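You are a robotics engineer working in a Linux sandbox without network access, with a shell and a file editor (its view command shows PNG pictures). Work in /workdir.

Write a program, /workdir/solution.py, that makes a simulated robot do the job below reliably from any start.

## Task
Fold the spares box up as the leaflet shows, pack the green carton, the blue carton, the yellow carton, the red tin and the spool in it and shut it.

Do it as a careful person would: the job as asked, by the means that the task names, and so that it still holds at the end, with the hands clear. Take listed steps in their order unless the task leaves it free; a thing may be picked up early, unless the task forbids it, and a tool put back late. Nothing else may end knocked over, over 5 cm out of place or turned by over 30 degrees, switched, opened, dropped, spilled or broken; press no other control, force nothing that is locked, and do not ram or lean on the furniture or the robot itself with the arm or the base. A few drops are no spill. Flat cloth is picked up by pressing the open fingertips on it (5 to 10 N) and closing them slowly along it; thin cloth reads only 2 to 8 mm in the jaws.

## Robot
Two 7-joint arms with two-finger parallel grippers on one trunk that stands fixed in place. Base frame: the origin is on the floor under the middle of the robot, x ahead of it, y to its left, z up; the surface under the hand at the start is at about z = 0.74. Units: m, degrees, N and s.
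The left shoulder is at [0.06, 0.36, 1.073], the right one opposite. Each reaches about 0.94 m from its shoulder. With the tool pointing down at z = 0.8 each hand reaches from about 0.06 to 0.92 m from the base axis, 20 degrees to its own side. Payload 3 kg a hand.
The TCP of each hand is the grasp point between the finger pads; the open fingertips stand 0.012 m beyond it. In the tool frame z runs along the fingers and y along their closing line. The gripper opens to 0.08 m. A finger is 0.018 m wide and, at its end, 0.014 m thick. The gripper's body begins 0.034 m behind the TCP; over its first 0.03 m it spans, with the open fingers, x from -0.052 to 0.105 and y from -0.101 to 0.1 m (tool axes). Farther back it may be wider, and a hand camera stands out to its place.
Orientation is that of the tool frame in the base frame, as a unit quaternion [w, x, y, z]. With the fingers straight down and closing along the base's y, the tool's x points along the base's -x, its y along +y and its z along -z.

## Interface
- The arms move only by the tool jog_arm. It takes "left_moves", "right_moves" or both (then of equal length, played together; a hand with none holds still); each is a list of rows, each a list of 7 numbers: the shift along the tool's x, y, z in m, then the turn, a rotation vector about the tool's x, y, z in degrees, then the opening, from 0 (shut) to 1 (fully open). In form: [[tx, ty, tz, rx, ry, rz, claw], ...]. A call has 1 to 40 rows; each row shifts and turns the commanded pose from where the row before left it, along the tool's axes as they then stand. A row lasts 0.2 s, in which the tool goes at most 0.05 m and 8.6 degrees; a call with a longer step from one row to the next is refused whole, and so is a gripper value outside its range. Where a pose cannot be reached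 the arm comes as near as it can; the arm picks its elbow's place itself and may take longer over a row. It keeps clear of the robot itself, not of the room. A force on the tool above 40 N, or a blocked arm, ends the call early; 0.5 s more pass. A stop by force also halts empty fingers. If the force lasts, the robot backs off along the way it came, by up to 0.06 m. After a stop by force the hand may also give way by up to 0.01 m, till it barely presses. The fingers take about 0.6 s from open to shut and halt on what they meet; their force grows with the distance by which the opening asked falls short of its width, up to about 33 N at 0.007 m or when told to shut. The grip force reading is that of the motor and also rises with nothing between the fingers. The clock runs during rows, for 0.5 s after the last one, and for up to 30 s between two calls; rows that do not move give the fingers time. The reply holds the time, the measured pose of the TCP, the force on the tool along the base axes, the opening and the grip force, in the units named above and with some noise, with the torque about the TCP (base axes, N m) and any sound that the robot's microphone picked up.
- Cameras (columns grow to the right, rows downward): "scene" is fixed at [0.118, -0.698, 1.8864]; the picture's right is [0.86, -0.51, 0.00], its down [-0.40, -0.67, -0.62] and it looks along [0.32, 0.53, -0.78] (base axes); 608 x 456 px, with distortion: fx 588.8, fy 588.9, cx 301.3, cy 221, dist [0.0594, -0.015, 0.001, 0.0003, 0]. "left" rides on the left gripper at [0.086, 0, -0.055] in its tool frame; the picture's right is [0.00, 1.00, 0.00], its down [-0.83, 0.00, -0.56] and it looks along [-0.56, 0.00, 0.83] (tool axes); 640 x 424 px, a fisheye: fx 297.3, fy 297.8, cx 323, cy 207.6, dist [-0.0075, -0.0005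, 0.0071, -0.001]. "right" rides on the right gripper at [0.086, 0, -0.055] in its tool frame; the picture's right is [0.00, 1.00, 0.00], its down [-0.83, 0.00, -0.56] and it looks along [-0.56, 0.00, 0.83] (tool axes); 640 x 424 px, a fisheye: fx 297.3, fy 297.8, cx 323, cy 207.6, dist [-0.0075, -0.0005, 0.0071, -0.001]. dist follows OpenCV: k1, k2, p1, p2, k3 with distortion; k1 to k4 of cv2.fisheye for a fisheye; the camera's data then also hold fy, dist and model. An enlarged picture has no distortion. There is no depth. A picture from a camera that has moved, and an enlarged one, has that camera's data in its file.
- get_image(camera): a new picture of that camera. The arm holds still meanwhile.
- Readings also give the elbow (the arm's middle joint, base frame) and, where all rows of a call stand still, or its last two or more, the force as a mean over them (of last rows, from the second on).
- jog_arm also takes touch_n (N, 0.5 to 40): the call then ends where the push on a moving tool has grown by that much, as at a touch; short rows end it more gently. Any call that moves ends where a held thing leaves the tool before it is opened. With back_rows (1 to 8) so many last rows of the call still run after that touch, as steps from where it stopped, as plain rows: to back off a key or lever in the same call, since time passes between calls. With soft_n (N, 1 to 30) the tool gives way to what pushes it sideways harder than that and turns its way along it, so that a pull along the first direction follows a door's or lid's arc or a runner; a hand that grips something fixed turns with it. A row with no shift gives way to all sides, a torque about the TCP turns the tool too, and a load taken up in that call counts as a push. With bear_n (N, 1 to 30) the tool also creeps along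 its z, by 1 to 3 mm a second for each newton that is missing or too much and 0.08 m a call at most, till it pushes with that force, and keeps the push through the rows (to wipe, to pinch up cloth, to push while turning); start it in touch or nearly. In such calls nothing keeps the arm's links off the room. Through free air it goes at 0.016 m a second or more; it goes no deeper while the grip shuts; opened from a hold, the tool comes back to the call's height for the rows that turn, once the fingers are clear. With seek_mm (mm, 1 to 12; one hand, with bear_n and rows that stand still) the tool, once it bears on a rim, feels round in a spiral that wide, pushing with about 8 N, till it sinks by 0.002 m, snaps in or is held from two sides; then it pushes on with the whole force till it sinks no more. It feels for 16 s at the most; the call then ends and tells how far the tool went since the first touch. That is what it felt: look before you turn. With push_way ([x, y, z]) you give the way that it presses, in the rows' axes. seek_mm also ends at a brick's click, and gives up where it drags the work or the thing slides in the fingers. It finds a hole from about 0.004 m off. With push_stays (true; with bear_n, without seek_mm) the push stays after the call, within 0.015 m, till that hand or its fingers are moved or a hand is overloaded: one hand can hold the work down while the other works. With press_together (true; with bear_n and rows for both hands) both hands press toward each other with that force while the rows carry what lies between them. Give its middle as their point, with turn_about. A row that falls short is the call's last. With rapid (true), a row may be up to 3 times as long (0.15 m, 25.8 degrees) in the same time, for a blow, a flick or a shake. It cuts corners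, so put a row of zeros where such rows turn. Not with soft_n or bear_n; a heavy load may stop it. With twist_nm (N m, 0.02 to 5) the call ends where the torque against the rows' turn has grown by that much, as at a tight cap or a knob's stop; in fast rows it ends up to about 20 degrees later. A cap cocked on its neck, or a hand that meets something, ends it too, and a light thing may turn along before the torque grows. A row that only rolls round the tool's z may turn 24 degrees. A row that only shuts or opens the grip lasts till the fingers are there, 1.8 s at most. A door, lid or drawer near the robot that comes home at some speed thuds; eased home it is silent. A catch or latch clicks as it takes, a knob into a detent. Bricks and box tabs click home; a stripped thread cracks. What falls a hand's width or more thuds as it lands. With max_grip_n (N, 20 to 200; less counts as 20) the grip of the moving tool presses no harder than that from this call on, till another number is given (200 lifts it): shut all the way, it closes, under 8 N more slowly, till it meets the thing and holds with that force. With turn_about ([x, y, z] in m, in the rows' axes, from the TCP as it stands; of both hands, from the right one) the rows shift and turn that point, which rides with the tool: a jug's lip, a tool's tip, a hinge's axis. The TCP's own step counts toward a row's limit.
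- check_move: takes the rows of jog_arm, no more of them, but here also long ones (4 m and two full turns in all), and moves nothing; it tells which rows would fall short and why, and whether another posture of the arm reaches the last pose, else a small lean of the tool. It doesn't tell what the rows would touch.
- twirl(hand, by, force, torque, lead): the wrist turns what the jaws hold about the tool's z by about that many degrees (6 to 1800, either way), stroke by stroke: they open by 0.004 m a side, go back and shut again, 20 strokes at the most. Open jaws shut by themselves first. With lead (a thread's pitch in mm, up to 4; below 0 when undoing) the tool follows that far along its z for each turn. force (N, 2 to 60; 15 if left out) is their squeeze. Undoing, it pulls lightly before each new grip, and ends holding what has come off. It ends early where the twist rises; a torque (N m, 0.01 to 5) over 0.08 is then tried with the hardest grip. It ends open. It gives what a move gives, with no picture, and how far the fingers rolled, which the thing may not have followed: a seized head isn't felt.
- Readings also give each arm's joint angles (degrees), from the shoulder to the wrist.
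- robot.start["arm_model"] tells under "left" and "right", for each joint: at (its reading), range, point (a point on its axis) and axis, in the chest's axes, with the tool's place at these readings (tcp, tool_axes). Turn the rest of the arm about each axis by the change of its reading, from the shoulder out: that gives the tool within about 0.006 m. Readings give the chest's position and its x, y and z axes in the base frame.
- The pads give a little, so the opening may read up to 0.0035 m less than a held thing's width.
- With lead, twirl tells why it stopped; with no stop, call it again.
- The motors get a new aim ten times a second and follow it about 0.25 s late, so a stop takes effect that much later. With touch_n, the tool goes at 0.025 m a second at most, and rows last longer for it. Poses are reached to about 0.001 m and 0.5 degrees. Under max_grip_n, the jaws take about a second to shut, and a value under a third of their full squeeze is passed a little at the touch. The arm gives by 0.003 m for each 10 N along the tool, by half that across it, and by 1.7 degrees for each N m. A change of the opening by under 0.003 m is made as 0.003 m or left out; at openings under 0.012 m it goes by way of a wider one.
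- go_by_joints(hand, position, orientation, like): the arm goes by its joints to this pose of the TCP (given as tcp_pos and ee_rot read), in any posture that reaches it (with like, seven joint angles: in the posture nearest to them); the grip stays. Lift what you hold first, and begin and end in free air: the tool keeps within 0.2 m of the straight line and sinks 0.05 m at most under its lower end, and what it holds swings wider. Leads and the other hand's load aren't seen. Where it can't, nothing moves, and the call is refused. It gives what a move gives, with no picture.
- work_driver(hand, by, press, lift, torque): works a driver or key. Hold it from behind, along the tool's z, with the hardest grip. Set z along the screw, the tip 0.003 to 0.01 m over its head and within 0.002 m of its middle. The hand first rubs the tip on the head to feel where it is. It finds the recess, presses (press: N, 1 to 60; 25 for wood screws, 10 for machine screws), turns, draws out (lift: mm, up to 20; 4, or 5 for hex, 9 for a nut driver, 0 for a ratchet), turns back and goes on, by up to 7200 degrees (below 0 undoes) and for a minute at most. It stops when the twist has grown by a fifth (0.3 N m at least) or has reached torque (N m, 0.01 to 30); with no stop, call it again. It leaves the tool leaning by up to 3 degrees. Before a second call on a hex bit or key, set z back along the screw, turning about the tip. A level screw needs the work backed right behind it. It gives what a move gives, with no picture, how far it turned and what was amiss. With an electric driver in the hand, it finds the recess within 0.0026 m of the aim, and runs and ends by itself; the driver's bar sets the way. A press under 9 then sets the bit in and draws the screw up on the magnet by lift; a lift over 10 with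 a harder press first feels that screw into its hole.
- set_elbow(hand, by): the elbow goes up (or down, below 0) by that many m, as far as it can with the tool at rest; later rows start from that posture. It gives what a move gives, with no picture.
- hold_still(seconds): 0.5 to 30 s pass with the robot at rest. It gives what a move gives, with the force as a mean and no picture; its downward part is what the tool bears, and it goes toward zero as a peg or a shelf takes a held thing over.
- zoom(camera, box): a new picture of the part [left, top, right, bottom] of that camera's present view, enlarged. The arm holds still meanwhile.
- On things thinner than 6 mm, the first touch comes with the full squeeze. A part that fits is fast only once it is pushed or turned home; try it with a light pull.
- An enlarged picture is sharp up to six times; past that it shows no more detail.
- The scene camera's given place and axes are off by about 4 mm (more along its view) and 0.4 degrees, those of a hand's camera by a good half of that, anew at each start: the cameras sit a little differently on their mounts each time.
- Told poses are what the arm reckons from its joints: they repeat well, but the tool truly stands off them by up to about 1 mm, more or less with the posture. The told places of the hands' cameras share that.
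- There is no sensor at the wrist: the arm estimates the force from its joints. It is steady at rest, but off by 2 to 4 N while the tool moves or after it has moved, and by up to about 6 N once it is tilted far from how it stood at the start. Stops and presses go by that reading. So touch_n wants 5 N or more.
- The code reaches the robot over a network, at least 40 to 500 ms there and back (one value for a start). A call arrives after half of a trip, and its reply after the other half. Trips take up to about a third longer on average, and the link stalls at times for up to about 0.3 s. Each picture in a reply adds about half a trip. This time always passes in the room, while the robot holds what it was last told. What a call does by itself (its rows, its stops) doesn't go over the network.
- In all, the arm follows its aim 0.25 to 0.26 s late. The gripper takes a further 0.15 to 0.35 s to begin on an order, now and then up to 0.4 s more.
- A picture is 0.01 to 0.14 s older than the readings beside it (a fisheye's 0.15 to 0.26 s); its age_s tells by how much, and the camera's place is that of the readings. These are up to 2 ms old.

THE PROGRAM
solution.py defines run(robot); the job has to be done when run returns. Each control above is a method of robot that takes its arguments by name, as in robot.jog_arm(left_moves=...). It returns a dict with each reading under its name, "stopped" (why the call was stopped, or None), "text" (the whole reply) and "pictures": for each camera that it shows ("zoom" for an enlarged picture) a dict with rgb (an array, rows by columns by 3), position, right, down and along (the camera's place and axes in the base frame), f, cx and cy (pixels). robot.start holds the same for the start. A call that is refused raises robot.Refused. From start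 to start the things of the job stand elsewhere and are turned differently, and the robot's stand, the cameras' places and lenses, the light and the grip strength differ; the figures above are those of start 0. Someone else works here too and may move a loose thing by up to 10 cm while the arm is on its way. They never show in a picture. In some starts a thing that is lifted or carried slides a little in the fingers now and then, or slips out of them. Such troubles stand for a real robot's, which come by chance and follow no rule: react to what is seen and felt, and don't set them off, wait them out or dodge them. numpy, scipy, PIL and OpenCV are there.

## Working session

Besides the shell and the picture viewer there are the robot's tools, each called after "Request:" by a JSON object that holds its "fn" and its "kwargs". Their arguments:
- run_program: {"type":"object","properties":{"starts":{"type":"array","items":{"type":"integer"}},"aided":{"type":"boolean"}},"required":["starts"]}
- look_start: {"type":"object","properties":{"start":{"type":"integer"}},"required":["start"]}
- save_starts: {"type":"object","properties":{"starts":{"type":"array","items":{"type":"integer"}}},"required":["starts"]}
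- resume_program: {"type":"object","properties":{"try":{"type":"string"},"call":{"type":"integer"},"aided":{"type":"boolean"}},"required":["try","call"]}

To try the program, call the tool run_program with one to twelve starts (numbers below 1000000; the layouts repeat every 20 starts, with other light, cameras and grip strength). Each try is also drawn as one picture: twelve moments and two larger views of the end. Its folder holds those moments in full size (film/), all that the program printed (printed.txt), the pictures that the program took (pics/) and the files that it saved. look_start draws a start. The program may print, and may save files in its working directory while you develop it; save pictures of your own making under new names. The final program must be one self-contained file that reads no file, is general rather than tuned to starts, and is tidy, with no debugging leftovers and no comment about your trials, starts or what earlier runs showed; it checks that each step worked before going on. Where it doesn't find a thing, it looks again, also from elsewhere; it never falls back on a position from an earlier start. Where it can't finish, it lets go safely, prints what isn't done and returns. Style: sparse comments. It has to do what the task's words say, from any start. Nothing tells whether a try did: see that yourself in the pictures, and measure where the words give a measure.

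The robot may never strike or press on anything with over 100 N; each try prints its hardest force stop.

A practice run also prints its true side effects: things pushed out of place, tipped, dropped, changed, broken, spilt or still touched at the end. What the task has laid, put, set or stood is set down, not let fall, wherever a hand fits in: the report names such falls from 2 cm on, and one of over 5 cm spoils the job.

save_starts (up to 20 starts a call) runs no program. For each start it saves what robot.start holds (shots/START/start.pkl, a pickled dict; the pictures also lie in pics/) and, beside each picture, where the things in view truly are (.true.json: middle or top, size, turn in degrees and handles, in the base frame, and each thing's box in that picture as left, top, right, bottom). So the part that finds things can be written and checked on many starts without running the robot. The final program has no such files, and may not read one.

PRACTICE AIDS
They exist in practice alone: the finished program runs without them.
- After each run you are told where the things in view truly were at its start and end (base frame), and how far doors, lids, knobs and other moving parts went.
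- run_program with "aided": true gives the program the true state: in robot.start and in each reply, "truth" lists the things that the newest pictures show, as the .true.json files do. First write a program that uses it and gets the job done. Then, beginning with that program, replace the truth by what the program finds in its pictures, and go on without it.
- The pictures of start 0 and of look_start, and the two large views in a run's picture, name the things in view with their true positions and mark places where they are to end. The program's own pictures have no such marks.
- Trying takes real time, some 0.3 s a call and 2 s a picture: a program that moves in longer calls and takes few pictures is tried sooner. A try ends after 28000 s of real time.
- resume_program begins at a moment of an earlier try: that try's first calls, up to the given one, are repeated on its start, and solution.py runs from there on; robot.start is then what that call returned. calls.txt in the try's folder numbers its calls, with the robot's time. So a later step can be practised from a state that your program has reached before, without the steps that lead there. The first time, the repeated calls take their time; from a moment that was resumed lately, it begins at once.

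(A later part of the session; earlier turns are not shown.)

View /workdir/runs/116_start167/film.png

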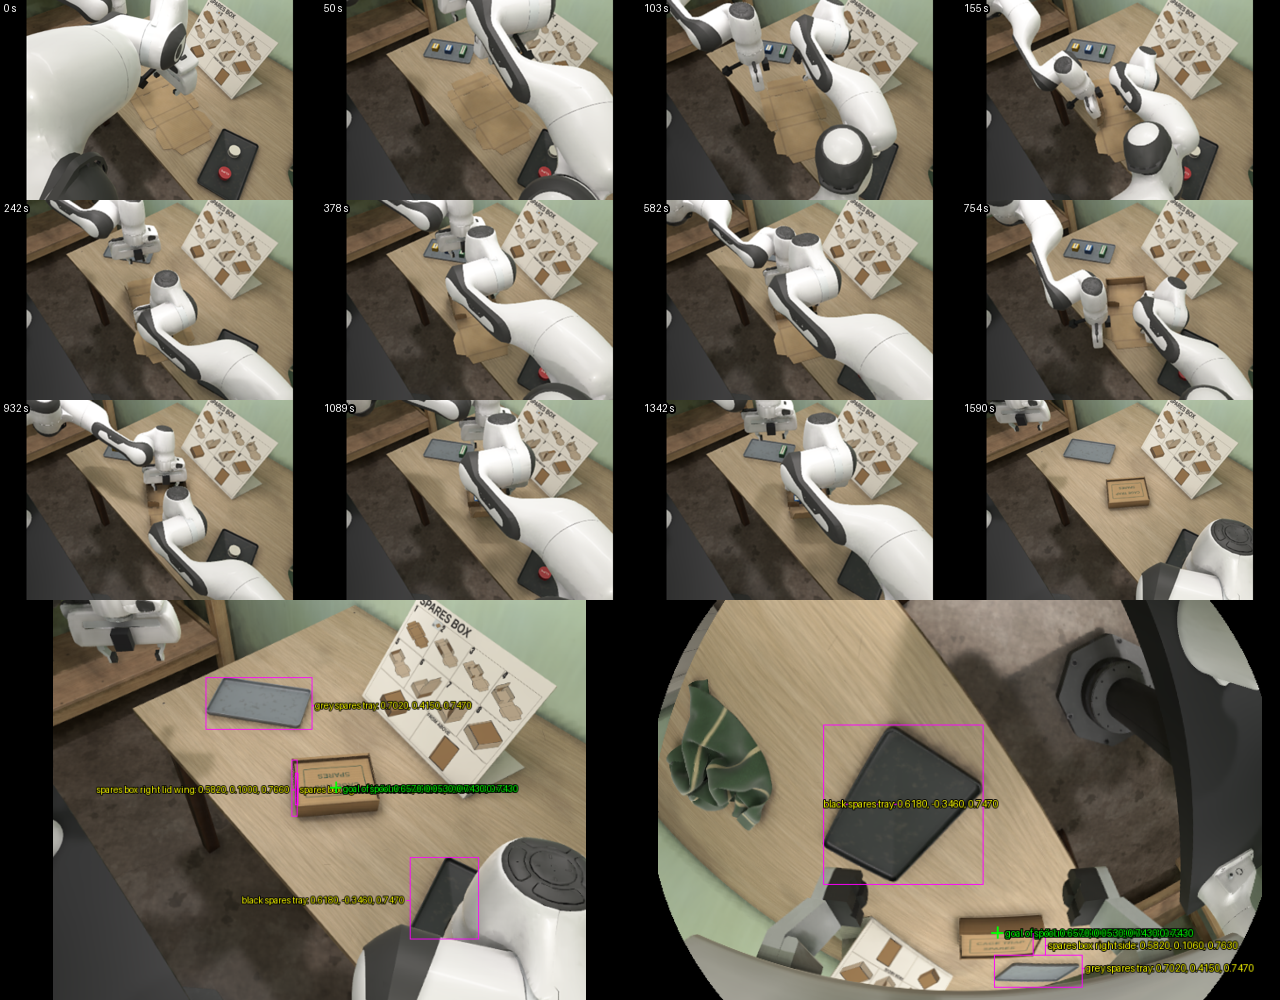

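```bash
cd /workdir && ls runs | awk -F_ '{print $1}' | uniq -c | awk '{printf "%s:%s ",$2,$1}'; echo; ls runs | head -8; for d in $(ls -d runs/00[1-3]_*); do echo "$d $(wc -l < $d/calls.txt) calls, truth: $(grep -c truth $d/solution.py)"; done; cmp solution.py old/final_v4.py && echo "solution.py is the tested file"
```

```text
002:1 003:1 004:1 005:1 006:1 007:1 008:1 009:1 010:1 011:1 012:1 013:1 014:1 015:1 016:1 017:1 018:1 019:1 020:1 021:1 022:1 023:1 024:1 025:1 026:1 027:1 028:1 029:1 030:1 031:1 032:1 033:1 034:1 035:1 036:1 037:1 038:1 039:1 040:1 041:1 042:1 043:1 044:1 045:1 046:1 047:1 048:1 049:1 050:10 051:1 052:1 053:1 054:1 055:1 056:1 057:1 058:1 059:4 060:1 061:1 062:3 063:2 064:1 065:1 066:1 067:1 068:1 069:1 070:1 071:1 072:1 073:1 074:1 075:1 076:1 077:1 078:1 079:3 080:1 081:1 082:1 083:1 084:5 085:1 086:1 087:1 088:1 089:1 090:1 091:4 092:1 093:3 094:1 095:4 096:6 097:1 098:10 099:1 100:1 101:1 102:1 103:1 104:1 105:10 106:1 107:12 108:1 109:1 110:10 111:1 112:1 113:1 114:1 115:10 116:10 
002_start4
003_start4
004_start4
005_start0
006_start0
007_start8
008_start8
009_start8
runs/002_start4 9 calls, truth: 0
runs/003_start4 9 calls, truth: 0
solution.py is the tested file
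```

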